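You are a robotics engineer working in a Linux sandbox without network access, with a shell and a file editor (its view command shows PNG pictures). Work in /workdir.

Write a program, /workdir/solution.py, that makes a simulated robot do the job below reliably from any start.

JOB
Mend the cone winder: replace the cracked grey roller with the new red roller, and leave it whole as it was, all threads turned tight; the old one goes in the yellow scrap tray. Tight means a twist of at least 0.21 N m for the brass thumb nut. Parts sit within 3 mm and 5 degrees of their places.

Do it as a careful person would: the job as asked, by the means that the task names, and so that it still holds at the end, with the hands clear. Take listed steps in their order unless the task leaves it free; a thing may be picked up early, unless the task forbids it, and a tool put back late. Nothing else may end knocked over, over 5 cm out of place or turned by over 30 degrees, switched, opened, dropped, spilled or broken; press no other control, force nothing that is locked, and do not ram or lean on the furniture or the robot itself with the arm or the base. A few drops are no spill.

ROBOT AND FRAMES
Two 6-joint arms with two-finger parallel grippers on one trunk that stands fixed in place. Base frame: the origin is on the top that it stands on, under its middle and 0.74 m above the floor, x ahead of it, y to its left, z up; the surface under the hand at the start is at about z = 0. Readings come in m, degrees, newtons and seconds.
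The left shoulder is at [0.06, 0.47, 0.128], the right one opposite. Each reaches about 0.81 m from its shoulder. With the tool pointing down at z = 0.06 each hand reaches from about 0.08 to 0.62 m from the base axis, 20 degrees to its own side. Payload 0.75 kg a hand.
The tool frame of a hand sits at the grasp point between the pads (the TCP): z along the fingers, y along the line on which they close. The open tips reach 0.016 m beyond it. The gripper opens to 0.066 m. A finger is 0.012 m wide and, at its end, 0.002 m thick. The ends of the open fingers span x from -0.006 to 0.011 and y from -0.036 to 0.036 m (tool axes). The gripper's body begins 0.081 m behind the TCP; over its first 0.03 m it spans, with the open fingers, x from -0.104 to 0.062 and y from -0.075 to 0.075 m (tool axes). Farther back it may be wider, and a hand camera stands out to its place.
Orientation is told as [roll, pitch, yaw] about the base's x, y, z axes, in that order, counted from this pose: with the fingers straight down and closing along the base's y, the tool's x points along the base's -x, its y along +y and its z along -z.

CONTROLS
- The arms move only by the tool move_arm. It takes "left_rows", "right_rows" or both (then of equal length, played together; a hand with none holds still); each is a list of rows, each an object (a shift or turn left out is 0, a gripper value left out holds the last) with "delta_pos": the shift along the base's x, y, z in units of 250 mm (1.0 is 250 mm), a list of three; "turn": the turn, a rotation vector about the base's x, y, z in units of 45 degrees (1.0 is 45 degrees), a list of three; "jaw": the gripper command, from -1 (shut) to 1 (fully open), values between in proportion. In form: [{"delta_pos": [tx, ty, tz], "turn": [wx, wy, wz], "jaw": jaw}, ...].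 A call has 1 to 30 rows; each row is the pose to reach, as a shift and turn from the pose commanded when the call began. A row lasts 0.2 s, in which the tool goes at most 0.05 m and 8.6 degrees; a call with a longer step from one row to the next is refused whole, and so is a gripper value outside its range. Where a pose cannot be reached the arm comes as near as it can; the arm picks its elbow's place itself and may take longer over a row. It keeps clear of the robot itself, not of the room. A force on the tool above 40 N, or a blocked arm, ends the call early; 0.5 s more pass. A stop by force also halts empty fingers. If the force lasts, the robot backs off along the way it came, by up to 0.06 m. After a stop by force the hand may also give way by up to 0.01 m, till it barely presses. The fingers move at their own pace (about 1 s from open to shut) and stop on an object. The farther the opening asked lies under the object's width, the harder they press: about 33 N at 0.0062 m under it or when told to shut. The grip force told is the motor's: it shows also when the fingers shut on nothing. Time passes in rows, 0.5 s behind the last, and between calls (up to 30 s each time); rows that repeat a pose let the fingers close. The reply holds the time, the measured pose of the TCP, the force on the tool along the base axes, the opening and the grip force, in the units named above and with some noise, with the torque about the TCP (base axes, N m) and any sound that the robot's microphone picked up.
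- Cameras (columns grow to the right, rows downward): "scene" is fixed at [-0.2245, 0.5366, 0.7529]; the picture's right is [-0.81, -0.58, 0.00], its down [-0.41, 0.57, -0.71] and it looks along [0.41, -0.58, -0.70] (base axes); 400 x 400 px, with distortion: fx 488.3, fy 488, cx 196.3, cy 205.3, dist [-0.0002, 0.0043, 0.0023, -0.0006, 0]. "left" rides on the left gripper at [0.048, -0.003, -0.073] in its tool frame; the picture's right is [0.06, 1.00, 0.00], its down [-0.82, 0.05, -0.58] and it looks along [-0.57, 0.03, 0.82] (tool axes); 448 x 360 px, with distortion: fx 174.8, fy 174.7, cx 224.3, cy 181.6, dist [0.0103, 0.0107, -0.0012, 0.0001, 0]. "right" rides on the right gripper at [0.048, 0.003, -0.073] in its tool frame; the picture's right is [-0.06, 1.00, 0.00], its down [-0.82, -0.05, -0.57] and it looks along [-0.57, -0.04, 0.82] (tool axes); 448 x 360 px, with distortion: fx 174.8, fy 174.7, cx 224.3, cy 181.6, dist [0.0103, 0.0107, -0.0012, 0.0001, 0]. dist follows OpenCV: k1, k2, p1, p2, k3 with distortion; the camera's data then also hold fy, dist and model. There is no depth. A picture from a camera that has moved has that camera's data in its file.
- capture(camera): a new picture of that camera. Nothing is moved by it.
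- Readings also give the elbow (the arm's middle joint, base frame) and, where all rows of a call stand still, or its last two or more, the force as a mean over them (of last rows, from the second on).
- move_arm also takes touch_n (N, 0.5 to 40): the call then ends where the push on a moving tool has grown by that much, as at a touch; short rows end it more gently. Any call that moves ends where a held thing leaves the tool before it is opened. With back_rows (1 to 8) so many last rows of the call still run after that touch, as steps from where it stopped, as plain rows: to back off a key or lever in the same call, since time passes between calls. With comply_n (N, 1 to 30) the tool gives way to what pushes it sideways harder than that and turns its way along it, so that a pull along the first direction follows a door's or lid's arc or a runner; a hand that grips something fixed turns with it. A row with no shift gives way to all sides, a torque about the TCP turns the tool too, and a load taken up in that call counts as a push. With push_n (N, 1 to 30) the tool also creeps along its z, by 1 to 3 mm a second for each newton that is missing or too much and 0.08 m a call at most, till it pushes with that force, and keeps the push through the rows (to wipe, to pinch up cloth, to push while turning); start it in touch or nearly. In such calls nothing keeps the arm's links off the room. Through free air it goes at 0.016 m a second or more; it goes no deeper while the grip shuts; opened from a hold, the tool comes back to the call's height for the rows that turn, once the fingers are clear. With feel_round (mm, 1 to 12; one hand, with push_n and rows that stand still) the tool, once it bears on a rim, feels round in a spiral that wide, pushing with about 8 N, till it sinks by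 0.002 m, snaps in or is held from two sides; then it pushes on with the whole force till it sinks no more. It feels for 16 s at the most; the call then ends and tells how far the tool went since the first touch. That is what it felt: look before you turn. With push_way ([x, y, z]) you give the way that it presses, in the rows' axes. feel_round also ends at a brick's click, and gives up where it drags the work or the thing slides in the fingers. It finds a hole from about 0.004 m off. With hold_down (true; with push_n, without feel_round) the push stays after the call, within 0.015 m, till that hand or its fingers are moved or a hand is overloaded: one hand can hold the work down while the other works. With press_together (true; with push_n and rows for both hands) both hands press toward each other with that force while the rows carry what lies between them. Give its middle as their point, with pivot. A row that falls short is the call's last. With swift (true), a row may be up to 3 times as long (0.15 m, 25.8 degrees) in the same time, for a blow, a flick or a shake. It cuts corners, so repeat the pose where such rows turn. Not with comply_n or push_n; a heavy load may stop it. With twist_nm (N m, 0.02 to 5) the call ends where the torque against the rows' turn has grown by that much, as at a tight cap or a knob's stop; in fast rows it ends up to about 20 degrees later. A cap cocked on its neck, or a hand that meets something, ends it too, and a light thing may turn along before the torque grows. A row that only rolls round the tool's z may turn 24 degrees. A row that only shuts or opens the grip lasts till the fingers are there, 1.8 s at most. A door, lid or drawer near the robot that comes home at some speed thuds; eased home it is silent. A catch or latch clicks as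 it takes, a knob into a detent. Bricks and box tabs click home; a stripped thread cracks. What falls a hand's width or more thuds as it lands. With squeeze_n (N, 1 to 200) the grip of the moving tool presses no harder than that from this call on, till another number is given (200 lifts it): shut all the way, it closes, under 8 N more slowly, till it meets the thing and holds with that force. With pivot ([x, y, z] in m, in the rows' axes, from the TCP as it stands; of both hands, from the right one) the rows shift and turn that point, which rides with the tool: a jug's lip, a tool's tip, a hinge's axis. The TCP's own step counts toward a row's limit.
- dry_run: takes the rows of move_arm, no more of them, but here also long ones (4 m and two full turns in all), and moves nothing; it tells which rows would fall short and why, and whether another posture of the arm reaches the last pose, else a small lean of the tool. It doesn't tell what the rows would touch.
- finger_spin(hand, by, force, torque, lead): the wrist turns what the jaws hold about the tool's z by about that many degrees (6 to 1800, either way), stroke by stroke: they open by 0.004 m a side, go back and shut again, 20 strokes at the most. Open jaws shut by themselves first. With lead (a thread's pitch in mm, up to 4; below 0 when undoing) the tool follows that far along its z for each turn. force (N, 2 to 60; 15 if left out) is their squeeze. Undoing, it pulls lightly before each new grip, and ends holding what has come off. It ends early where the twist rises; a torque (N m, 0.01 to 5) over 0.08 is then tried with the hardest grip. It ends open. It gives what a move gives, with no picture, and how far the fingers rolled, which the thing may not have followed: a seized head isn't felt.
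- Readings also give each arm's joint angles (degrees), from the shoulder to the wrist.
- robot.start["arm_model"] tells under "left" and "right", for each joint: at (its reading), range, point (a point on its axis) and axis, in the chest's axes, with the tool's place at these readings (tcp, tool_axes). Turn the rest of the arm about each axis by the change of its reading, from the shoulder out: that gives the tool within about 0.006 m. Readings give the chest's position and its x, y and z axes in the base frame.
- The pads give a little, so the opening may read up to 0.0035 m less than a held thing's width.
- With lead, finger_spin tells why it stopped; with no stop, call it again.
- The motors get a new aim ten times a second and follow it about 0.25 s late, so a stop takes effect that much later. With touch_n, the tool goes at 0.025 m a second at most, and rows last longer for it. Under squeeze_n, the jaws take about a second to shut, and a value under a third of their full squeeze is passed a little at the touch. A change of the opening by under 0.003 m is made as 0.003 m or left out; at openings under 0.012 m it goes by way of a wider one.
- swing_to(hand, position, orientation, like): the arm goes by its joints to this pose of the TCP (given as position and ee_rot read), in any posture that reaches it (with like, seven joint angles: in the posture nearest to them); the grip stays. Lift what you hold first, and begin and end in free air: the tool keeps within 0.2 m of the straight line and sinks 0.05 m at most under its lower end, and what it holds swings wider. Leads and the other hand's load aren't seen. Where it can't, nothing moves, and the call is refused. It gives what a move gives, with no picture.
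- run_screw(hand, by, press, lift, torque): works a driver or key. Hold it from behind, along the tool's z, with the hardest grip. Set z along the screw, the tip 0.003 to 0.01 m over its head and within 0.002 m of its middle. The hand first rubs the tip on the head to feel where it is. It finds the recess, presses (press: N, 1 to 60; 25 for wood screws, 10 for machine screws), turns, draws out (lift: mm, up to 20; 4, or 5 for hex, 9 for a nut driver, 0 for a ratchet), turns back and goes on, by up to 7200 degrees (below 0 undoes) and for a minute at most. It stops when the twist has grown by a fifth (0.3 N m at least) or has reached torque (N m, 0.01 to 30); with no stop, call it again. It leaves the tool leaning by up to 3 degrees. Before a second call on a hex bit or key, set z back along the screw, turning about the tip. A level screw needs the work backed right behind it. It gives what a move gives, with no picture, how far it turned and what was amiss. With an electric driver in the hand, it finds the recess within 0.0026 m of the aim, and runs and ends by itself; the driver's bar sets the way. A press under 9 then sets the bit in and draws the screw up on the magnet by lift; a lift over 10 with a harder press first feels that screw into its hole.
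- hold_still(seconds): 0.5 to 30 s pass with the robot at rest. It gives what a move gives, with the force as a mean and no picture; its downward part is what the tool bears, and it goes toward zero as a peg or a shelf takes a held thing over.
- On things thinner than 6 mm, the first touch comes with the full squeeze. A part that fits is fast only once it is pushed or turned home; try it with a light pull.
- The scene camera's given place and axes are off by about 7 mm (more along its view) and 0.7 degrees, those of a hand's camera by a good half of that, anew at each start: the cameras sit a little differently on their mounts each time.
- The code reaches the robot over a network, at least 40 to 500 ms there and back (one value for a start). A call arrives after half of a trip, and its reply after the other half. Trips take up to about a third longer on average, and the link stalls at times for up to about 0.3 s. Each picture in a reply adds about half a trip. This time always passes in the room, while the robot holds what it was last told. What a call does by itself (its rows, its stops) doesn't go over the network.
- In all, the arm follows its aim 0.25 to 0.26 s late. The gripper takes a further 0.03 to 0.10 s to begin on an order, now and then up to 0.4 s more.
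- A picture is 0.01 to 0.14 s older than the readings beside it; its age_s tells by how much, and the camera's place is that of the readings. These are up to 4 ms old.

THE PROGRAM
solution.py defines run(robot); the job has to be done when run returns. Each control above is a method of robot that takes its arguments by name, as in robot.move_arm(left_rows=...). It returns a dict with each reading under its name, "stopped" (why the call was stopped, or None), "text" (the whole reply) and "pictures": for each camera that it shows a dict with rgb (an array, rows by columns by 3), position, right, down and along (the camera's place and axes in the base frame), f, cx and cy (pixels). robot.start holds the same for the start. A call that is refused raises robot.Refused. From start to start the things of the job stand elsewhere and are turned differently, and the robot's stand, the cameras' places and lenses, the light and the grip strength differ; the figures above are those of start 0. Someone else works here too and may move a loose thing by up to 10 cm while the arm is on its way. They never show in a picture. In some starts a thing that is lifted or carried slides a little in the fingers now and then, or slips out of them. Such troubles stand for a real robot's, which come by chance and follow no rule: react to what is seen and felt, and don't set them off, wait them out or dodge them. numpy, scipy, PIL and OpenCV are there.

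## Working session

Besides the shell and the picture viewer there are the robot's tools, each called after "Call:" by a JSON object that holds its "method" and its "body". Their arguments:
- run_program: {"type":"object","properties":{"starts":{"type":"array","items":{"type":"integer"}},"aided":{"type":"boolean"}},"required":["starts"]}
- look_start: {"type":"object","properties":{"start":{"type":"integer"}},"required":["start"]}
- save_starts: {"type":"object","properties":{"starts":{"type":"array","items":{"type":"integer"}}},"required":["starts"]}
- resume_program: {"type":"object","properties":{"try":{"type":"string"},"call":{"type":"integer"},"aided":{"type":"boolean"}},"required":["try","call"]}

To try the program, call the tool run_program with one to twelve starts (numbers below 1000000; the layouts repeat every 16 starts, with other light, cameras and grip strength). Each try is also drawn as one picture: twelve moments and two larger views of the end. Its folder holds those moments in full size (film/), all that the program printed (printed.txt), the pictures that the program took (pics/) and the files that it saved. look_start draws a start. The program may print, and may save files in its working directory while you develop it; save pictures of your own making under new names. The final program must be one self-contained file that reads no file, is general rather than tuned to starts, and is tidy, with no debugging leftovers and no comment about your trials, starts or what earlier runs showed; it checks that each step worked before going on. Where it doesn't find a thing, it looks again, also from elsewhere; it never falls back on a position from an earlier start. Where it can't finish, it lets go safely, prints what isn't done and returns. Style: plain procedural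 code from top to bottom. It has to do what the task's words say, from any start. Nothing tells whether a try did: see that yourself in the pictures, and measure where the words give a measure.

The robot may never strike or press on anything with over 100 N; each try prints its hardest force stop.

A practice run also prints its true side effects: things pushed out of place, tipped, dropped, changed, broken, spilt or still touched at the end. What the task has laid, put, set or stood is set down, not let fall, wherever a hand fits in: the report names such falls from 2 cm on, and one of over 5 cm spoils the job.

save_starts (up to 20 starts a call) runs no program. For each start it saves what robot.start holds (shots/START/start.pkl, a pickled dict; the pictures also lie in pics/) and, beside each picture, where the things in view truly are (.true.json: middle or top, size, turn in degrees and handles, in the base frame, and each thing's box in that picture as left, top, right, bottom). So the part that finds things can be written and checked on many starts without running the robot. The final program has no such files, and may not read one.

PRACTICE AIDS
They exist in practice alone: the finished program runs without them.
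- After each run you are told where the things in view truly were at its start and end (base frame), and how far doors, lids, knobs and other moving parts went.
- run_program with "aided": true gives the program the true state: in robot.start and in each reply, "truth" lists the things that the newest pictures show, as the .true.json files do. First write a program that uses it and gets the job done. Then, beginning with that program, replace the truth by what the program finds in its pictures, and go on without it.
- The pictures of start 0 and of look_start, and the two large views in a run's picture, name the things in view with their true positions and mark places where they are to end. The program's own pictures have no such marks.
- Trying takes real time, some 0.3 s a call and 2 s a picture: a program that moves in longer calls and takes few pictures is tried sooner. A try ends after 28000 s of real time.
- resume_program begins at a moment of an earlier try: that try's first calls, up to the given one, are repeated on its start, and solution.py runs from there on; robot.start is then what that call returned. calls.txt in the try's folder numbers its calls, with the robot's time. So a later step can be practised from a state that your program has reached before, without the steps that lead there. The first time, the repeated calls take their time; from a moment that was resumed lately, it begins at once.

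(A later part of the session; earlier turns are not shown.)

Call:
{"method": "run_program", "body": {"starts": [0], "aided": true}}

```text
start 0: the program ran to its end; ended at 14 s after 14 calls; force stops 0; side effects: none; picture: runs/003_start0/film.png
truly, at the start (base frame, m): blue winder base middle [0.163, 0.037, 0.052], turned -79.0 degrees; crank wheel middle [0.155, 0.082, 0.043], turned -79.0 degrees; new red roller middle [0.213, -0.262, 0.03], turned -116.0 degrees; bridge bar middle [0.169, 0.01, 0.044], turned -79.0 degrees; cream winding core middle [0.169, 0.01, 0.099], turned -79.0 degrees; brass thumb nut middle [0.122, 0.002, 0.055], turned -79.0 degrees; brass thumb nut middle [0.215, 0.019, 0.055], turned -79.0 degrees; cracked grey roller middle [0.169, 0.01, 0.042], turned -79.0 degrees; scrap top [0.16, 0.291, 0.004], turned -92.0 degrees; cone winder leaflet middle [0.43, -0.08, 0.133], turned -85.0 degrees; spares board middle [0.213, -0.262, 0.003], turned -116.0 degrees; yellow scrap tray middle [0.16, 0.291, 0.013], turned -92.0 degrees
truly, at the end (base frame, m): blue winder base middle [0.163, 0.037, 0.052], turned -79.0 degrees; crank wheel middle [0.155, 0.082, 0.043], turned -79.0 degrees; new red roller middle [0.213, -0.262, 0.03], turned -116.0 degrees; bridge bar middle [0.169, 0.01, 0.044], turned -79.0 degrees; cream winding core middle [0.169, 0.01, 0.099], turned -79.0 degrees; brass thumb nut middle [0.122, 0.002, 0.055], turned -79.0 degrees; brass thumb nut middle [0.215, 0.019, 0.055], turned -79.0 degrees; cracked grey roller middle [0.169, 0.01, 0.042], turned -79.0 degrees; scrap top [0.16, 0.291, 0.004], turned -92.0 degrees; spares board middle [0.213, -0.262, 0.003], turned -116.0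 degrees; cone winder leaflet middle [0.43, -0.08, 0.133], turned -85.0 degrees; yellow scrap tray middle [0.16, 0.291, 0.013], turned -92.0 degrees; blue towel middle [0.29, 0.566, 0.026], its own corners [[0.234, 0.48, 0.009], [0.267, 0.535, 0.001], [0.325, 0.65, 0.001], [0.23, 0.53, 0.014]], 16% lying open

chest axes: [[1.0, 0.0, 0.0], [0.0, 1.0, 0.0], [0.0, 0.0, 1.0]]
['stopped', 'text', 'clock', 'left_position', 'left_ee_rot', 'left_contact_force', 'left_ft_torque', 'left_gripper_width', 'left_grasp_force', 'left_joint angles', 'left_elbow', 'right_position', 'right_ee_rot', 'right_contact_force', 'right_ft_torque', 'right_gripper_width', 'right_grasp_force', 'right_joint angles', 'right_elbow', "right joints allow a turn about the tool's z of", 'chest position', 'chest axes', 'truth', 'pictures'] []
[{'name': 'blue winder base', 'centre': [0.163, 0.037, 0.052], 'size': [0.22, 0.13, 0.103], 'yaw': -79.0, 'tilt': 0, 'foot_top_z': [0.0, 0.103]}, {'name': 'crank wheel', 'centre': [0.155, 0.082, 0.043], 'size': [0.104, 0.104, 0.05], 'yaw': -79.0, 'tilt': 0, 'foot_top_z': [0.018, 0.068]}, {'name': 'new red roller', 'centre': [0.213, -0.262, 0.03], 'size': [0.04, 0.04, 0.048], 'yaw': -116.0, 'tilt': 0, 'foot_top_z': [0.006, 0.054]}, {'name': 'bridge bar', 'centre': [0.169, 0.01, 0.044], 'size': [0.026, 0.122, 0.008], 'yaw': -79.0, 'tilt': 0, 'foot_top_z': [0.04, 0.048]}, {'name': 'cream winding core', 'centre': [0.169, 0.01, 0.099], 'size': [0.046, 0.046, 0.085], 'yaw': -79.0, 'tilt': 0, 'foot_top_z': [0.056, 0.141]}, {'name': 'brass thumb nut', 'centre': [0.122, 0.002, 0.055], 'size': [0.028, 0.028, 0.015], 'yaw': -79.0, 'tilt': 0, 'foot_top_z': [0.048, 0.063]}, {'name': 'brass thumb nut', 'centre': [0.215, 0.019, 0.055], 'size': [0.028, 0.028, 0.015], 'yaw': -79.0, 'tilt':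 0, 'foot_top_z': [0.048, 0.063]}, {'name': 'cracked grey roller', 'centre': [0.169, 0.01, 0.042], 'size': [0.04, 0.04, 0.048], 'yaw': -79.0, 'tilt': 0, 'foot_top_z': [0.018, 0.066]}, {'name': 'scrap', 'top': [0.16, 0.291, 0.004], 'size': [0.134, 0.134], 'yaw': -92.0}, {'name': 'spares board', 'centre': [0.213, -0.262, 0.003], 'size': [0.11, 0.11, 0.006], 'yaw': -116.0, 'tilt': 0, 'foot_top_z': [0.0, 0.006]}, {'name': 'cone winder leaflet', 'centre': [0.43, -0.08, 0.133], 'size': [0.42, 0.193, 0.265], 'yaw': -85.0, 'tilt': 0, 'foot_top_z': [0.0, 0.265]}, {'name': 'yellow scrap tray', 'centre': [0.16, 0.291, 0.013], 'size': [0.14, 0.14, 0.025], 'yaw': -92.0, 'tilt': 0, 'foot_top_z': [0.0, 0.025]}, {'name': 'blue towel', 'centre': [0.29, 0.566, 0.026], 'corners': [[0.232, 0.639, 0.002], [0.234, 0.48, 0.009], [0.359, 0.533, 0.004], [0.362, 0.651, 0.015]], 'top_z': 0.075, 'own_corners': [[0.234, 0.48, 0.009], [0.267, 0.535, 0.001], [0.325, 0.65, 0.001], [0.23, 0.53, 0.014]], 'lies_open': 0.16}]
```

```bash
cd /workdir; ls -R runs/003_start0; cat runs/003_start0/calls.txt; cut -c1-300 runs/003_start0/printed.txt | head -90
```

```text
runs/003_start0:
calls.txt
film
film.png
pics
printed.txt
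solution.py

runs/003_start0/film:
00_0s.png
01_0s.png
02_6s.png
03_6s.png
04_6s.png
05_6s.png
06_12s.png
07_12s.png
08_12s.png
09_12s.png
10_14s.png
11_14s.png

runs/003_start0/pics:
000_left.json
000_left.png
000_right.json
000_right.png
000_scene.json
000_scene.png
003_right.json
003_right.png
005_right.json
005_right.png
008_right.json
008_right.png
011_right.json
011_right.png
014_right.json
014_right.png
016_right.json
016_right.png
1 1.7 s move_arm
2 3.0 s move_arm
3 3.2 s capture
4 4.6 s move_arm
5 4.8 s capture
6 6.3 s move_arm
7 6.6 s capture
8 9.0 s move_arm
9 10.5 s move_arm
10 10.7 s capture
11 12.1 s move_arm
12 12.3 s capture
13 13.5 s move_arm
14 13.8 s capture
[{'name': 'blue winder base', 'centre': [0.163, 0.037, 0.052], 'size': [0.22, 0.13, 0.103], 'yaw': -79.0, 'tilt': 0, 'foot_top_z': [0.0, 0.103]}, {'name': 'crank wheel', 'centre': [0.155, 0.082, 0.043], 'size': [0.104, 0.104, 0.05], 'yaw': -79.0, 'tilt': 0, 'foot_top_z': [0.018, 0.068]}, {'name': 'n
clock: 1.7
left_position: [0.2023, 0.3449, 0.3039]
left_ee_rot: [-0.2, -0.2, -0.2]
left_contact_force: [4.9, -7.0, 8.7]
left_ft_torque: [-0.31, -0.26, 0.04]
left_gripper_width: 0.0661
left_grasp_force: 0.1
left_joint angles: [41.3, -30.0, 0.0, 103.3, 0.0, 106.5, 41.1]
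left_elbow: [-0.0141, 0.535, 0.4179]
right_position: [0.33, -0.1272, 0.2536]
right_ee_rot: [-0.6, 0.6, 0.1]
right_contact_force: [-5.4, -5.5, -5.3]
right_ft_torque: [0.27, -0.28, 0.01]
right_gripper_width: 0.0661
right_grasp_force: 0.1
right_joint angles: [51.7, 17.0, 0.0, 62.3, 0.1, 101.5, 51.6]
right_elbow: [0.1501, -0.356, 0.398]
left joints allow a turn about the tool's z of: [210.0, -130.0]
chest position: [0.0001, 0.0, 0.1283]
chest axes: [[1.0, 0.0, 0.0], [0.0, 1.0, 0.0], [0.0, 0.0, 1.0]]
['stopped', 'text', 'clock', 'left_position', 'left_ee_rot', 'left_contact_force', 'left_ft_torque', 'left_gripper_width', 'left_grasp_force', 'left_joint angles', 'left_elbow', 'right_position', 'right_ee_rot', 'right_contact_force', 'right_ft_torque', 'right_gripper_width', 'right_grasp_force', 'r
clock: 3.0
left_position: [0.2011, 0.3469, 0.3033]
left_ee_rot: [-0.1, -0.1, -0.2]
left_contact_force: [7.8, -7.3, 7.9]
left_ft_torque: [-0.3, -0.26, 0.04]
left_gripper_width: 0.0661
left_grasp_force: 0.0
left_joint angles: [41.1, -30.4, 0.0, 103.7, 0.0, 106.6, 40.9]
left_elbow: [-0.0159, 0.5361, 0.4169]
right_position: [0.2515, -0.1676, 0.2483]
right_ee_rot: [-0.5, -19.6, 0.2]
right_contact_force: [5.3, 12.6, 7.0]
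right_ft_torque: [-0.25, 0.2, -0.09]
right_gripper_width: 0.0661
right_grasp_force: 0.0
right_joint angles: [67.7, -5.9, 0.0, 95.1, -18.3, 83.8, 68.4]
right_elbow: [0.0708, -0.4441, 0.433]
right joints allow a turn about the tool's z of: [100.0, -240.0]
chest position: [0.0001, 0.0, 0.1283]
chest axes: [[1.0, 0.0, 0.0], [0.0, 1.0, 0.0], [0.0, 0.0, 1.0]]
['stopped', 'text', 'clock', 'left_position', 'left_ee_rot', 'left_contact_force', 'left_ft_torque', 'left_gripper_width', 'left_grasp_force', 'left_joint angles', 'left_elbow', 'right_position', 'right_ee_rot', 'right_contact_force', 'right_ft_torque', 'right_gripper_width', 'right_grasp_force', 'r
taken dict_keys(['stopped', 'text', 'taken', 'truth', 'pictures'])
clock: 4.6
left_position: [0.2009, 0.3471, 0.3031]
left_ee_rot: [0.0, -0.1, -0.1]
left_contact_force: [6.3, -6.9, 6.1]
left_ft_torque: [-0.26, -0.26, 0.03]
left_gripper_width: 0.0661
left_grasp_force: 0.0
left_joint angles: [41.1, -30.4, 0.0, 103.8, 0.0, 106.6, 40.9]
left_elbow: [-0.0159, 0.5361, 0.4169]
right_position: [0.2483, -0.0575, 0.2535]
right_ee_rot: [0.4, -20.8, 0.2]
right_contact_force: [-4.2, -16.1, -9.5]
right_ft_torque: [0.32, 0.05, 0.16]
right_gripper_width: 0.0661
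right_grasp_force: 0.1
right_joint angles: [74.0, 13.8, 0.0, 69.5, -19.8, 90.3, 72.5]
right_elbow: [0.096, -0.345, 0.4051]
right joints allow a turn about the tool's z of: [100.0, -240.0]
chest position: [0.0001, 0.0, 0.1283]
chest axes: [[1.0, 0.0, 0.0], [0.0, 1.0, 0.0], [0.0, 0.0, 1.0]]
['stopped', 'text', 'clock', 'left_position', 'left_ee_rot', 'left_contact_force', 'left_ft_torque', 'left_gripper_width', 'left_grasp_force', 'left_joint angles', 'left_elbow', 'right_position', 'right_ee_rot', 'right_contact_force', 'right_ft_torque', 'right_gripper_width', 'right_grasp_force', 'r
clock: 6.3
left_position: [0.2007, 0.3474, 0.3029]
left_ee_rot: [0.0, 0.0, -0.1]
left_contact_force: [6.0, -6.6, 5.5]
left_ft_torque: [-0.23, -0.2, -0.02]
left_gripper_width: 0.0661
left_grasp_force: 0.1
left_joint angles: [41.1, -30.5, 0.0, 103.8, 0.0, 106.6, 40.9]
left_elbow: [-0.0159, 0.5361, 0.4169]
right_position: [0.2512, 0.0359, 0.2504]
right_ee_rot: [0.4, -20.1, -0.1]
right_contact_force: [-3.3, -16.6, -6.3]
right_ft_torque: [0.37, -0.01, 0.13]
right_gripper_width: 0.0661
right_grasp_force: 0.2
right_joint angles: [76.4, 45.0, 0.0, 17.3, -20.9, 111.2, 67.6]
right_elbow: [0.12, -0.223, 0.2982]
right hand out of reach, approached as far as the arm can: row 3 (row 3: the arm is stretched; short by 0.018 m and 0.0 degrees)
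right joints allow a turn about the tool's z of: [110.0, -240.0]
chest position: [0.0001, 0.0, 0.1283]
chest axes: [[1.0, 0.0, 0.0], [0.0, 1.0, 0.0], [0.0, 0.0, 1.0]]
['stopped', 'text', 'clock', 'left_position', 'left_ee_rot', 'left_contact_force', 'left_ft_torque', 'left_gripper_width', 'left_grasp_force', 'left_joint angles', 'left_elbow', 'right_position', 'right_ee_rot', 'right_contact_force', 'right_ft_torque', 'right_gripper_width', 'right_grasp_force', 'r
clock: 9.0
left_position: [0.2007, 0.3476, 0.3028]
left_ee_rot: [0.0, 0.0, -0.1]
```

View /workdir/runs/003_start0/film.png

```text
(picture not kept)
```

```bash
cd /workdir; cat > mont.py <<'EOF'
import sys
from PIL import Image, ImageDraw
def mont(files,out,cols=2,scale=2,rot=False,crop=None):
    ims=[Image.open(f).convert('RGB') for f in files]
    if crop: ims=[i.crop(crop) for i in ims]
    if rot: ims=[i.rotate(180) for i in ims]
    ims=[i.resize((int(i.width*scale),int(i.height*scale)),Image.LANCZOS) for i in ims]
    w=max(i.width for i in ims);h=max(i.height for i in ims)
    W=Image.new('RGB',(w*cols,h*((len(ims)+cols-1)//cols)))
    for k,i in enumerate(ims):
        ImageDraw.Draw(i).text((3,3),files[k].split('/')[-1],fill=(255,0,255))
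        W.paste(i,((k%cols)*w,(k//cols)*h))
    W.save(out)
if __name__=='__main__':
    import argparse
    a=argparse.ArgumentParser();a.add_argument('files',nargs='+');a.add_argument('-o',default='pics/m.png');a.add_argument('-c',type=int,default=2);a.add_argument('-s',type=float,default=2);a.add_argument('-r',action='store_true');a.add_argument('--crop',type=int,nargs=4)
    a=a.parse_args();mont(a.files,a.o,a.c,a.s,a.r,a.crop)
EOF
python3 mont.py -r runs/003_start0/pics/0{03,05,08,11,14,16}_right.png
```

```text
(no output)
```

View /workdir/pics/m.png

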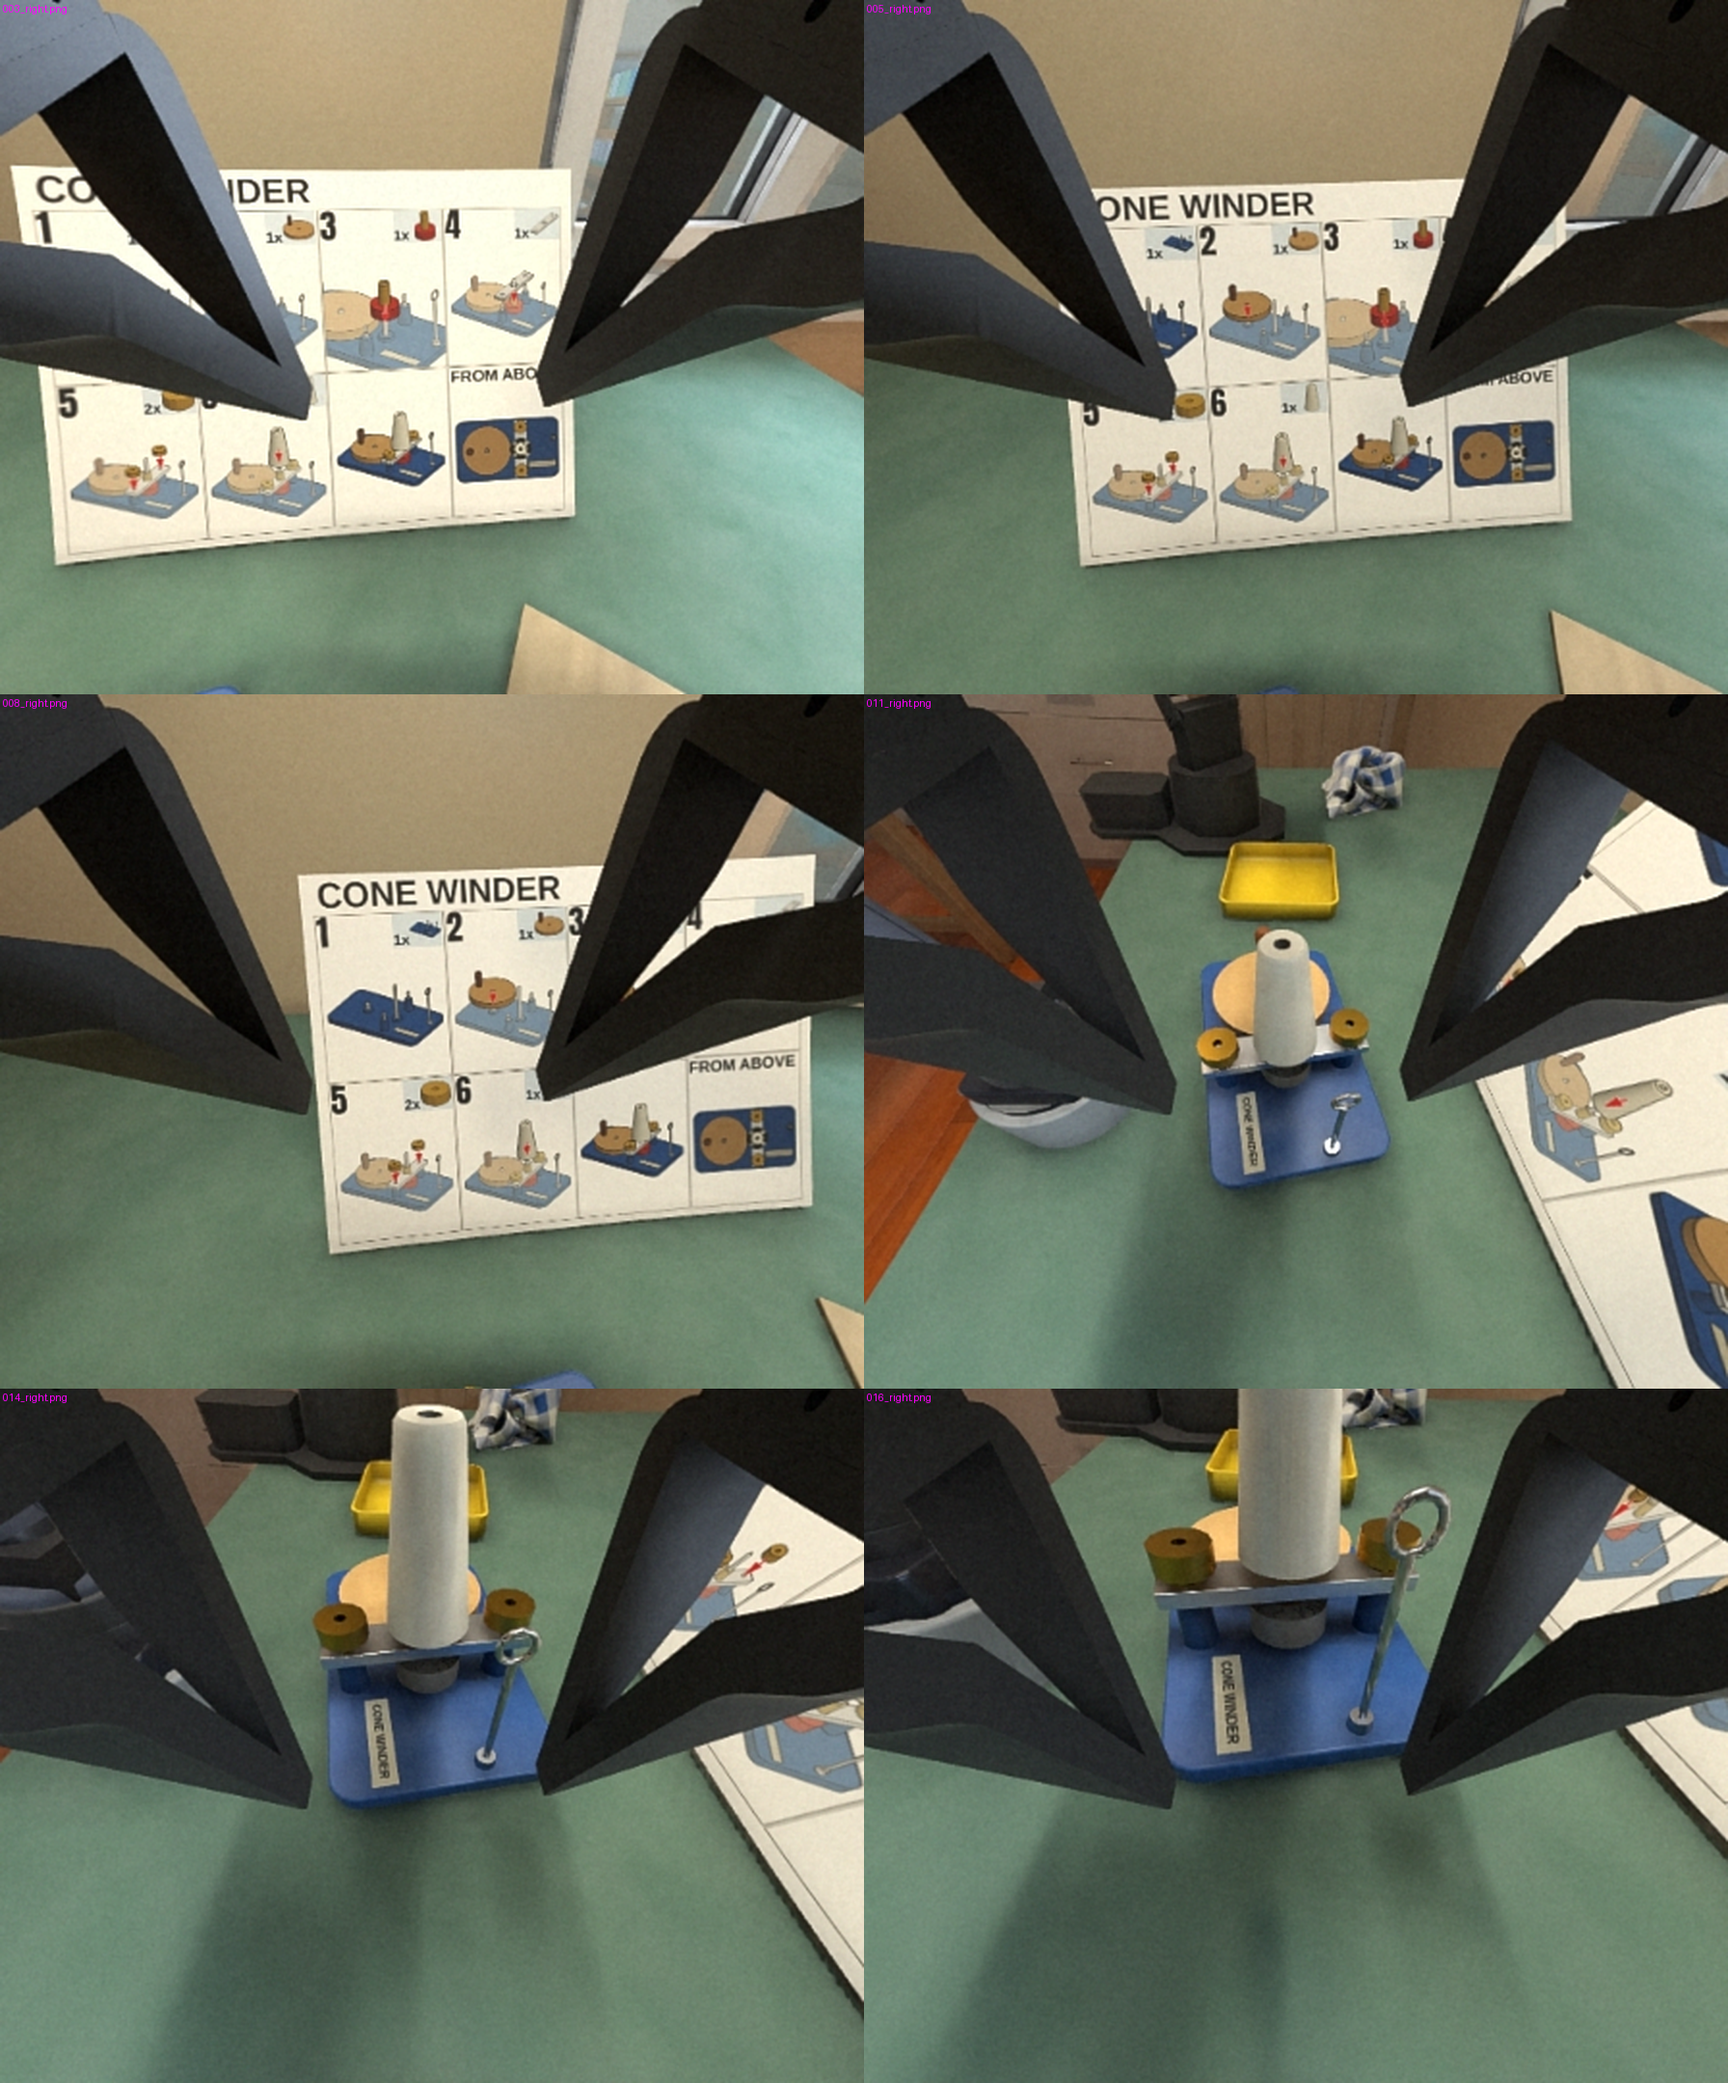

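```bash
cd /workdir; python3 -c "
from PIL import Image
a=Image.open('runs/003_start0/pics/003_right.png').rotate(180).crop((160,100,300,200)).resize((840,600),Image.LANCZOS)
b=Image.open('runs/003_start0/pics/008_right.png').rotate(180).crop((160,110,300,210)).resize((840,600),Image.LANCZOS)
W=Image.new('RGB',(1680,600));W.paste(b,(0,0));W.paste(a,(840,0));W.save('pics/m.png')
"; grep -A18 -E "^clock: (10.5|12.1|13.5)" runs/003_start0/printed.txt | grep right
```

```text
right_position: [0.1711, -0.0816, 0.1833]
right_ee_rot: [1.0, 0.3, 89.9]
right_contact_force: [5.6, 18.4, 4.9]
right_ft_torque: [-0.34, 0.12, -0.04]
right_gripper_width: 0.0661
right_grasp_force: 0.1
right_joint angles: [73.6, 9.4, 0.0, 86.6, 0.9, 84.7, -16.4]
right_elbow: [0.0899, -0.367, 0.414]
right joints allow a turn about the tool's z of: [190.0, -150.0]
right_position: [0.1676, -0.1035, 0.1037]
right_ee_rot: [0.2, -0.2, 90.4]
right_contact_force: [3.7, 14.1, 1.2]
right_ft_torque: [-0.28, 0.18, -0.06]
right_gripper_width: 0.0661
right_grasp_force: 0.1
right_joint angles: [73.5, 8.6, 0.0, 103.4, 0.3, 67.9, -17.0]
right_elbow: [0.089, -0.371, 0.4159]
right joints allow a turn about the tool's z of: [190.0, -150.0]
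right_position: [0.1697, -0.0993, 0.0602]
right_ee_rot: [-0.3, -1.7, 90.3]
right_contact_force: [-0.9, 3.8, 6.6]
right_ft_torque: [-0.32, 0.18, -0.02]
right_gripper_width: 0.0661
right_grasp_force: 0.0
right_joint angles: [73.4, 12.0, 0.0, 107.9, 0.2, 58.4, -17.0]
right_elbow: [0.0939, -0.354, 0.409]
right joints allow a turn about the tool's z of: [190.0, -150.0]
```

View /workdir/pics/m.png

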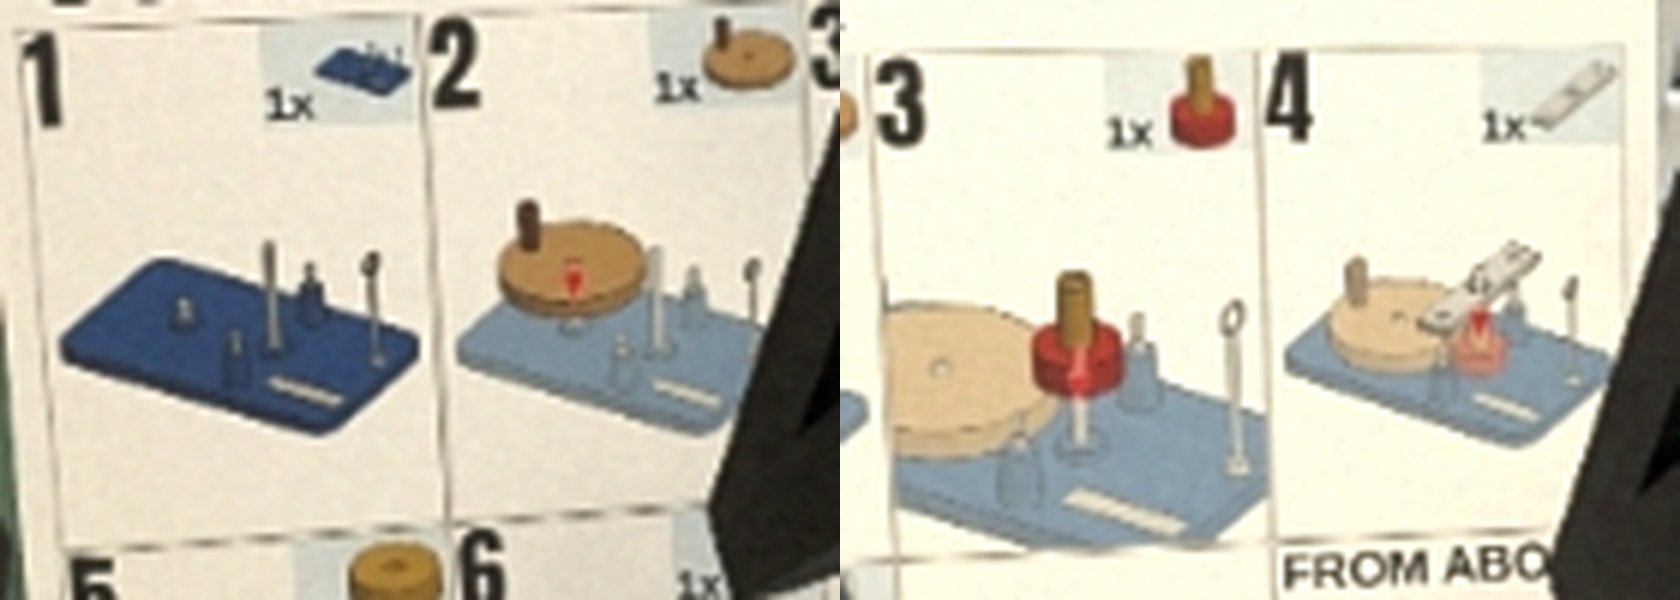

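```bash
cd /workdir; cat > solution.py <<'EOF'
import numpy as np, pickle
from scipy.spatial.transform import Rotation as Rot
np.set_printoptions(precision=2,suppress=True,linewidth=200)
def pose(r,h):
    return np.array(r[h+'_position']), Rot.from_euler('xyz',r[h+'_ee_rot'],degrees=True)
def go(robot,r,h,p,rot,jaw=None,**kw):
    p0,q0=pose(r,h)
    d=np.array(p)-p0; w=(rot*q0.inv()).as_rotvec(degrees=True)
    n=int(max(np.linalg.norm(d)/0.04,np.linalg.norm(w)/8,1))+1
    rows=[dict(delta_pos=list(d*k/n/0.25),turn=list(w*k/n/45)) for k in range(1,n+1)]
    if jaw is not None:
        for x in rows: x['jaw']=jaw
    r=robot.move_arm(**{h+'_rows':rows},**kw)
    return r
def run(robot):
    r=robot.start
    E=lambda *a: Rot.from_euler('xyz',a,degrees=True)
    r=go(robot,r,'left',[0.2,0.35,0.3],E(0,0,0))
    r=go(robot,r,'right',[0.17,-0.1,0.25],E(0,0,45))
    r=go(robot,r,'right',[0.17,-0.12,0.12],E(0,0,45))
    P=np.array([0.17,-0.12,0.12])
    def show(tag,r): print(tag,r['clock'],(np.array(r['right_position'])-P)*1000,r['right_ee_rot'],r['right_contact_force'],r['right_joint angles'])
    show('arr',r)
    for k in range(6):
        r=robot.hold_still(seconds=1); show('hold',r)
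    r=robot.hold_still(seconds=10); show('hold',r)
    for ax in range(3):
        c=0
        for s in [1]*5+[-1]*10+[1]*5:
            d=[0,0,0]; d[ax]=s*0.001/0.25; c+=s
            r=robot.move_arm(right_rows=[dict(delta_pos=d)]); show(f'ax{ax} {c}',r)
    for ax in range(3):
        c=0
        for s in [1]*3+[-1]*6+[1]*3:
            d=[0,0,0]; d[ax]=s*0.5/45; c+=s*0.5
            r=robot.move_arm(right_rows=[dict(turn=d)]); show(f'rot{ax} {c}',r)
EOF
```

```text
(no output)
```

Call:
{"method": "run_program", "body": {"starts": [0]}}

```text
start 0: the program ran to its end; ended at 114 s after 106 calls; force stops 0; side effects: none; picture: runs/004_start0/film.png
truly, at the start (base frame, m): blue winder base middle [0.163, 0.037, 0.052], turned -79.0 degrees; crank wheel middle [0.155, 0.082, 0.043], turned -79.0 degrees; new red roller middle [0.213, -0.262, 0.03], turned -116.0 degrees; bridge bar middle [0.169, 0.01, 0.044], turned -79.0 degrees; cream winding core middle [0.169, 0.01, 0.099], turned -79.0 degrees; brass thumb nut middle [0.122, 0.002, 0.055], turned -79.0 degrees; brass thumb nut middle [0.215, 0.019, 0.055], turned -79.0 degrees; cracked grey roller middle [0.169, 0.01, 0.042], turned -79.0 degrees; scrap top [0.16, 0.291, 0.004], turned -92.0 degrees; cone winder leaflet middle [0.43, -0.08, 0.133], turned -85.0 degrees; spares board middle [0.213, -0.262, 0.003], turned -116.0 degrees; yellow scrap tray middle [0.16, 0.291, 0.013], turned -92.0 degrees
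truly, at the end (base frame, m): blue winder base middle [0.163, 0.037, 0.052], turned -79.0 degrees; crank wheel middle [0.155, 0.082, 0.043], turned -79.0 degrees; new red roller middle [0.213, -0.262, 0.03], turned -116.0 degrees; bridge bar middle [0.169, 0.01, 0.044], turned -79.0 degrees; cream winding core middle [0.169, 0.01, 0.099], turned -79.0 degrees; brass thumb nut middle [0.122, 0.002, 0.055], turned -79.0 degrees; brass thumb nut middle [0.215, 0.019, 0.055], turned -79.0 degrees; cracked grey roller middle [0.169, 0.01, 0.042], turned -79.0 degrees; scrap top [0.16, 0.291, 0.004], turned -92.0 degrees; spares board middle [0.213, -0.262, 0.003], turned -116.0 degrees; cone winder leaflet middle [0.43, -0.08, 0.133], turned -85.0 degrees; yellow scrap tray middle [0.16, 0.291, 0.013], turned -92.0 degrees; blue towel middle [0.29, 0.566, 0.026], its own corners [[0.234, 0.48, 0.009], [0.267, 0.535, 0.001], [0.325, 0.65, 0.001], [0.23, 0.53, 0.014]], 16% lying open
rot1 1.0 93.8 [-4.3 -2.3  6.9] [1.0, -0.3, 45.5] [0.1, 3.1, 1.2] [72.7, 3.4, 0.0, 105.6, 0.8, 70.3, 26.8]
rot1 1.5 94.7 [-3.9 -3.   6.8] [1.5, 0.1, 45.5] [-2.2, -2.5, -2.5] [72.2, 3.4, 0.0, 105.6, 1.5, 70.5, 26.1]
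rot1 1.0 95.7 [-3.6 -3.1  6.8] [1.4, 0.1, 45.5] [1.7, 3.7, 2.5] [72.2, 3.4, 0.0, 105.6, 1.4, 70.5, 26.2]
rot1 0.5 96.6 [-3.5 -3.2  6.7] [0.8, -0.3, 45.5] [1.4, 5.0, 3.4] [72.6, 3.4, 0.0, 105.6, 0.6, 70.5, 26.9]
rot1 0.0 97.5 [-3.1 -2.8  6.3] [0.6, -0.6, 45.4] [3.9, 9.2, 4.2] [72.7, 3.4, 0.0, 105.7, 0.3, 70.2, 27.1]
rot1 -0.5 98.5 [-2.3 -2.9  5.2] [0.3, -0.9, 45.3] [3.0, 7.2, 1.5] [72.9, 3.4, 0.0, 106.0, -0.2, 69.8, 27.6]
rot1 -1.0 99.5 [-3.2 -2.7  5. ] [-0.4, -1.3, 45.3] [3.2, 7.6, 2.6] [73.4, 3.3, 0.0, 106.0, -1.0, 69.8, 28.4]
rot1 -1.5 100.3 [-3.3 -2.8  4.9] [-0.4, -1.3, 45.3] [1.1, 2.0, -2.6] [73.5, 3.3, 0.0, 106.0, -1.0, 69.8, 28.5]
rot1 -1.0 101.2 [-3.3 -2.8  4.9] [-0.4, -1.3, 45.3] [1.3, 1.3, -1.4] [73.5, 3.3, 0.0, 106.0, -1.0, 69.8, 28.5]
rot1 -0.5 102.1 [-4.2 -3.2  5. ] [-0.2, -1.0, 45.4] [-2.1, -0.6, -3.9] [73.4, 3.3, 0.0, 106.0, -0.6, 69.9, 28.2]
rot1 0.0 103.0 [-3.6 -3.7  5.3] [0.1, -0.7, 45.4] [-1.1, -2.5, -4.1] [73.0, 3.3, 0.0, 106.0, -0.2, 70.1, 27.7]
rot2 0.5 104.0 [-3.7 -3.4  5.3] [0.2, -0.7, 45.8] [2.3, 8.1, 3.2] [73.0, 3.3, 0.0, 106.0, -0.2, 70.0, 27.2]
rot2 1.0 104.8 [-3.9 -3.3  5.2] [0.3, -0.7, 46.3] [2.3, 7.8, 3.0] [73.0, 3.3, 0.0, 106.0, -0.1, 70.0, 26.7]
rot2 1.5 105.8 [-4.1 -3.4  5.1] [0.3, -0.7, 46.7] [1.2, 6.3, 0.4] [73.0, 3.3, 0.0, 106.0, 0.0, 69.9, 26.2]
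rot2 1.0 106.7 [-4.1 -3.4  5. ] [0.3, -0.7, 46.8] [0.6, 3.9, 1.4] [73.0, 3.3, 0.0, 106.0, 0.0, 69.9, 26.2]
rot2 0.5 107.5 [-4.1 -3.4  5. ] [0.4, -0.7, 46.4] [-0.1, 0.3, -0.7] [73.0, 3.3, 0.0, 106.1, 0.1, 69.9, 26.5]
rot2 0.0 108.5 [-4.  -3.3  5. ] [0.4, -0.7, 46.0] [3.2, 7.7, 2.5] [73.0, 3.3, 0.0, 106.1, 0.0, 69.9, 26.9]
rot2 -0.5 109.4 [-3.7 -3.6  5. ] [0.3, -0.7, 45.1] [-1.3, -1.4, -3.0] [73.0, 3.3, 0.0, 106.1, -0.1, 69.9, 27.9]
rot2 -1.0 110.3 [-3.8 -3.5  5.1] [0.3, -0.7, 44.8] [1.6, 5.7, 1.3] [73.0, 3.3, 0.0, 106.1, 0.0, 69.9, 28.1]
rot2 -1.5 111.2 [-3.6 -3.8  4.9] [0.2, -0.7, 44.0] [-0.4, -1.5, -3.6] [73.0, 3.3, 0.0, 106.1, -0.1, 70.0, 28.9]
rot2 -1.0 112.1 [-3.8 -3.8  5. ] [0.3, -0.7, 44.5] [0.7, 5.5, 1.2] [73.0, 3.3, 0.0, 106.1, -0.1, 70.0, 28.5]
rot2 -0.5 113.0 [-4.  -3.7  5. ] [0.4, -0.7, 44.8] [1.2, 2.8, -1.2] [73.0, 3.3, 0.0, 106.1, 0.0, 70.0, 28.1]
rot2 0.0 113.9 [-3.9 -4.   5. ] [0.3, -0.7, 45.0] [-1.4, -3.5, -4.2] [73.0, 3.2, 0.0, 106.1, 0.0, 70.0, 27.9]
```

```bash
cd /workdir; head -68 runs/004_start0/printed.txt
```

```text
arr 5.1 [-2.8 -2.6  6.2] [0.2, -0.1, 45.5] [2.9, 13.9, 1.9] [72.8, 3.8, 0.0, 105.1, 0.1, 70.9, 27.2]
hold 6.8 [-2.5 -3.1  4.9] [0.2, -0.2, 45.5] [3.0, 10.9, 1.1] [72.7, 3.8, 0.0, 105.5, 0.1, 70.6, 27.2]
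hold 8.6 [-2.5 -3.4  4.8] [0.2, -0.2, 45.5] [3.2, 10.1, 1.5] [72.7, 3.7, 0.0, 105.5, 0.1, 70.5, 27.2]
hold 10.3 [-2.5 -3.5  4.8] [0.2, -0.2, 45.5] [2.0, 8.8, 0.1] [72.7, 3.7, 0.0, 105.6, 0.1, 70.5, 27.2]
hold 12.0 [-2.7 -3.6  4.6] [0.2, -0.2, 45.5] [2.1, 8.6, 1.0] [72.7, 3.7, 0.0, 105.6, 0.1, 70.5, 27.2]
hold 13.7 [-2.7 -3.7  4.7] [0.2, -0.2, 45.5] [2.1, 7.1, -0.1] [72.7, 3.6, 0.0, 105.7, 0.1, 70.5, 27.1]
hold 15.4 [-2.7 -3.7  4.7] [0.2, -0.2, 45.5] [2.7, 6.8, -0.7] [72.7, 3.6, 0.0, 105.7, 0.1, 70.5, 27.1]
hold 26.1 [-2.7 -4.1  5.4] [0.3, -0.3, 45.4] [1.2, 4.4, -0.3] [72.7, 3.5, 0.0, 105.7, 0.2, 70.4, 27.1]
ax0 1 27.0 [-2.7 -4.1  5.5] [0.3, -0.3, 45.4] [0.6, 3.8, -0.4] [72.7, 3.5, 0.0, 105.8, 0.2, 70.4, 27.1]
ax0 2 28.0 [-2.6 -4.   5.5] [0.4, -0.4, 45.4] [0.7, 5.9, 2.0] [72.7, 3.4, 0.0, 105.8, 0.2, 70.3, 27.1]
ax0 3 28.9 [-1.3 -4.2  5.5] [0.4, -0.4, 45.5] [0.3, 3.6, 0.4] [72.5, 3.4, 0.0, 105.8, 0.2, 70.3, 26.9]
ax0 4 29.8 [-0.2 -4.1  5.5] [0.4, -0.5, 45.5] [0.9, 4.6, 1.9] [72.3, 3.4, 0.0, 105.8, 0.2, 70.2, 26.7]
ax0 5 30.7 [ 0.6 -4.2  5.6] [0.4, -0.5, 45.5] [-0.2, 3.0, 0.5] [72.2, 3.4, 0.0, 105.8, 0.2, 70.2, 26.6]
ax0 4 31.6 [ 0.7 -4.2  5.6] [0.4, -0.5, 45.5] [0.0, 0.1, 0.5] [72.2, 3.4, 0.0, 105.8, 0.2, 70.2, 26.6]
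ax0 3 32.6 [ 0.6 -4.1  5.6] [0.4, -0.5, 45.5] [2.3, 3.4, 1.3] [72.2, 3.4, 0.0, 105.8, 0.2, 70.1, 26.6]
ax0 2 33.5 [-0.6 -4.   5.6] [0.4, -0.5, 45.5] [1.9, 2.6, -0.6] [72.4, 3.4, 0.0, 105.8, 0.2, 70.1, 26.7]
ax0 1 34.6 [-1.1 -3.8  5.6] [0.5, -0.6, 45.5] [2.8, 7.7, 2.4] [72.4, 3.4, 0.0, 105.8, 0.2, 70.1, 26.8]
ax0 0 35.5 [-1.4 -3.8  5.3] [0.4, -0.5, 45.5] [3.4, 7.4, 2.5] [72.5, 3.4, 0.0, 105.8, 0.2, 70.1, 26.9]
ax0 -1 36.5 [-3.2 -3.5  5.4] [0.4, -0.5, 45.5] [3.3, 6.4, 0.4] [72.8, 3.4, 0.0, 105.9, 0.2, 70.1, 27.2]
ax0 -2 37.4 [-3.7 -3.5  5.3] [0.4, -0.5, 45.5] [2.3, 5.6, 0.2] [72.9, 3.4, 0.0, 105.9, 0.2, 70.1, 27.3]
ax0 -3 38.3 [-4.9 -3.   5. ] [0.4, -0.5, 45.5] [5.3, 10.3, 3.5] [73.1, 3.4, 0.0, 105.9, 0.2, 70.1, 27.5]
ax0 -4 39.2 [-6.3 -2.9  5. ] [0.4, -0.5, 45.5] [3.3, 9.5, 2.4] [73.3, 3.4, 0.0, 106.0, 0.2, 70.1, 27.7]
ax0 -5 40.1 [-7.6 -2.8  4.8] [0.4, -0.5, 45.5] [4.4, 10.3, 1.6] [73.5, 3.3, 0.0, 106.0, 0.2, 70.0, 27.9]
ax0 -4 41.0 [-7.8 -2.9  4.7] [0.4, -0.5, 45.5] [2.8, 9.9, 1.5] [73.5, 3.3, 0.0, 106.1, 0.2, 70.0, 27.9]
ax0 -3 41.9 [-7.7 -3.   4.7] [0.4, -0.5, 45.5] [1.6, 5.2, 0.6] [73.5, 3.3, 0.0, 106.1, 0.2, 70.0, 27.9]
ax0 -2 42.8 [-6.2 -3.4  4.7] [0.4, -0.5, 45.5] [-0.2, 3.9, 0.5] [73.2, 3.3, 0.0, 106.1, 0.2, 70.0, 27.7]
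ax0 -1 43.8 [-6.  -3.5  4.7] [0.4, -0.5, 45.5] [1.5, 5.4, 1.1] [73.2, 3.3, 0.0, 106.1, 0.2, 70.0, 27.6]
ax0 0 44.7 [-4.9 -3.7  4.8] [0.4, -0.5, 45.5] [0.1, 1.2, -1.6] [73.1, 3.3, 0.0, 106.1, 0.2, 70.0, 27.5]
ax1 1 45.6 [-4.8 -3.6  4.9] [0.4, -0.5, 45.5] [-1.8, -5.0, -3.8] [73.0, 3.3, 0.0, 106.1, 0.2, 70.0, 27.5]
ax1 2 46.5 [-4.7 -3.4  5.1] [0.5, -0.5, 45.5] [-4.0, -9.2, -4.3] [73.0, 3.3, 0.0, 106.1, 0.2, 70.0, 27.5]
ax1 3 47.4 [-4.5 -2.6  6. ] [0.5, -0.7, 45.5] [-3.1, -11.7, -4.8] [73.0, 3.3, 0.0, 105.9, 0.2, 70.0, 27.4]
ax1 4 48.3 [-4.4 -2.3  6.3] [0.6, -0.7, 45.5] [-2.8, -10.4, -5.1] [73.0, 3.3, 0.0, 105.8, 0.2, 70.0, 27.4]
ax1 5 49.2 [-4.4 -1.8  6.6] [0.6, -0.8, 45.5] [-5.2, -12.5, -3.7] [73.0, 3.3, 0.0, 105.7, 0.2, 70.0, 27.4]
ax1 4 50.1 [-4.3 -1.5  6.8] [0.6, -0.9, 45.5] [-2.8, -9.1, -3.8] [73.0, 3.3, 0.0, 105.6, 0.2, 70.0, 27.4]
ax1 3 51.0 [-4.3 -1.4  6.9] [0.6, -0.9, 45.5] [-0.4, -2.9, -1.6] [73.0, 3.3, 0.0, 105.6, 0.2, 70.0, 27.4]
ax1 2 52.0 [-4.3 -1.4  7. ] [0.6, -0.9, 45.5] [-1.1, -2.1, -0.4] [73.0, 3.3, 0.0, 105.6, 0.2, 70.0, 27.4]
ax1 1 52.9 [-4.3 -1.7  6.7] [0.6, -0.8, 45.4] [1.8, 9.5, 2.7] [73.0, 3.3, 0.0, 105.6, 0.2, 70.1, 27.4]
ax1 0 53.8 [-4.4 -2.   6.4] [0.6, -0.8, 45.4] [2.2, 9.0, 2.1] [73.0, 3.3, 0.0, 105.7, 0.2, 70.0, 27.4]
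ax1 -1 54.7 [-3.8 -3.2  5.7] [0.5, -0.6, 45.5] [2.4, 11.2, 1.7] [72.9, 3.3, 0.0, 105.9, 0.2, 70.0, 27.3]
ax1 -2 55.6 [-3.9 -3.7  5.2] [0.5, -0.5, 45.5] [3.2, 11.0, 1.9] [72.9, 3.3, 0.0, 106.0, 0.2, 70.0, 27.3]
ax1 -3 56.5 [-3.9 -5.4  3.6] [0.3, -0.3, 45.5] [3.5, 13.4, 3.2] [72.8, 3.3, 0.0, 106.3, 0.2, 70.0, 27.2]
ax1 -4 57.4 [-3.3 -6.3  3. ] [0.3, -0.2, 45.5] [4.9, 13.5, 3.2] [72.7, 3.3, 0.0, 106.5, 0.2, 70.0, 27.1]
ax1 -5 58.3 [-3.7 -7.4  2. ] [0.2, 0.0, 45.5] [3.3, 16.8, 2.5] [72.7, 3.2, 0.0, 106.7, 0.2, 70.0, 27.1]
ax1 -4 59.2 [-3.7 -7.5  2. ] [0.2, 0.0, 45.5] [1.8, 7.5, -0.5] [72.7, 3.2, 0.0, 106.8, 0.2, 70.0, 27.1]
ax1 -3 60.1 [-3.7 -7.5  2.1] [0.2, 0.0, 45.5] [1.2, 4.0, -2.6] [72.7, 3.2, 0.0, 106.8, 0.2, 70.0, 27.1]
ax1 -2 61.0 [-3.8 -7.4  2.3] [0.2, 0.0, 45.5] [1.5, 0.6, -4.1] [72.7, 3.2, 0.0, 106.7, 0.2, 70.0, 27.1]
ax1 -1 62.0 [-3.8 -7.2  2.5] [0.2, -0.1, 45.5] [-0.8, -4.5, -5.7] [72.7, 3.2, 0.0, 106.7, 0.2, 70.0, 27.1]
ax1 0 62.9 [-3.7 -6.4  3.3] [0.3, -0.2, 45.5] [-2.5, -8.1, -4.2] [72.7, 3.2, 0.0, 106.5, 0.2, 70.0, 27.1]
ax2 1 63.8 [-3.6 -6.2  3.6] [0.3, -0.3, 45.5] [-2.2, -6.3, -5.9] [72.7, 3.2, 0.0, 106.5, 0.2, 70.0, 27.1]
ax2 2 64.8 [-3.3 -5.5  4.6] [0.4, -0.3, 45.5] [-2.1, -7.8, -7.0] [72.7, 3.2, 0.0, 106.3, 0.2, 70.1, 27.1]
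ax2 3 65.7 [-3.4 -5.6  5. ] [0.3, -0.3, 45.5] [-1.6, -6.9, -8.0] [72.7, 3.2, 0.0, 106.2, 0.2, 70.3, 27.1]
ax2 4 66.6 [-3.5 -5.3  5.6] [0.4, -0.3, 45.5] [-2.7, -7.4, -7.2] [72.7, 3.2, 0.0, 106.1, 0.2, 70.4, 27.1]
ax2 5 67.5 [-3.5 -5.4  6.7] [0.3, -0.2, 45.5] [-1.3, -7.3, -7.4] [72.7, 3.1, 0.0, 105.9, 0.2, 70.7, 27.1]
ax2 4 68.4 [-3.5 -5.2  7. ] [0.3, -0.2, 45.5] [1.0, 1.3, -2.8] [72.7, 3.1, 0.0, 105.8, 0.2, 70.7, 27.1]
ax2 3 69.3 [-3.5 -5.1  7.1] [0.3, -0.3, 45.5] [-1.0, -2.4, -1.8] [72.7, 3.1, 0.0, 105.8, 0.2, 70.7, 27.1]
ax2 2 70.2 [-3.6 -5.   7.4] [0.4, -0.3, 45.5] [-0.6, -1.3, -0.8] [72.7, 3.1, 0.0, 105.8, 0.2, 70.7, 27.1]
ax2 1 71.1 [-3.4 -4.3  7.3] [0.4, -0.5, 45.5] [1.2, 0.7, 1.3] [72.8, 3.1, 0.0, 105.8, 0.2, 70.5, 27.2]
ax2 0 72.0 [-3.3 -3.6  7.4] [0.5, -0.7, 45.5] [1.7, 3.7, 3.6] [72.8, 3.1, 0.0, 105.8, 0.2, 70.3, 27.2]
ax2 -1 72.9 [-2.9 -2.7  7.2] [0.7, -0.9, 45.5] [1.1, 5.9, 4.7] [72.8, 3.1, 0.0, 105.8, 0.2, 70.0, 27.2]
ax2 -2 73.8 [-3.  -2.8  7.1] [0.7, -0.9, 45.5] [1.4, 5.5, 5.2] [72.8, 3.1, 0.0, 105.9, 0.2, 69.9, 27.2]
ax2 -3 74.7 [-3.1 -3.2  5.8] [0.7, -0.9, 45.5] [0.8, 4.5, 4.0] [72.8, 3.1, 0.0, 106.1, 0.2, 69.7, 27.2]
ax2 -4 75.6 [-2.9 -2.7  5.6] [0.7, -1.1, 45.5] [0.8, 5.5, 5.8] [72.8, 3.1, 0.0, 106.1, 0.2, 69.5, 27.2]
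ax2 -5 76.5 [-3.  -2.8  5.4] [0.7, -1.0, 45.5] [1.9, 4.1, 5.1] [72.8, 3.1, 0.0, 106.2, 0.2, 69.5, 27.2]
ax2 -4 77.5 [-2.8 -2.9  5.1] [0.7, -1.0, 45.5] [2.1, 3.3, 4.1] [72.8, 3.1, 0.0, 106.2, 0.2, 69.5, 27.2]
ax2 -3 78.4 [-2.8 -3.   5. ] [0.7, -1.0, 45.5] [-0.3, -1.1, -0.4] [72.8, 3.1, 0.0, 106.2, 0.2, 69.5, 27.2]
ax2 -2 79.3 [-2.9 -3.   5. ] [0.7, -1.0, 45.5] [0.3, -0.1, 0.3] [72.8, 3.1, 0.0, 106.2, 0.2, 69.5, 27.2]
ax2 -1 80.2 [-2.9 -3.   5. ] [0.7, -1.0, 45.5] [-0.9, -1.1, -1.8] [72.8, 3.1, 0.0, 106.2, 0.2, 69.5, 27.2]
ax2 0 81.1 [-3.5 -3.7  5. ] [0.6, -0.8, 45.5] [-0.4, -3.2, -3.2] [72.8, 3.1, 0.0, 106.2, 0.2, 69.7, 27.2]
```

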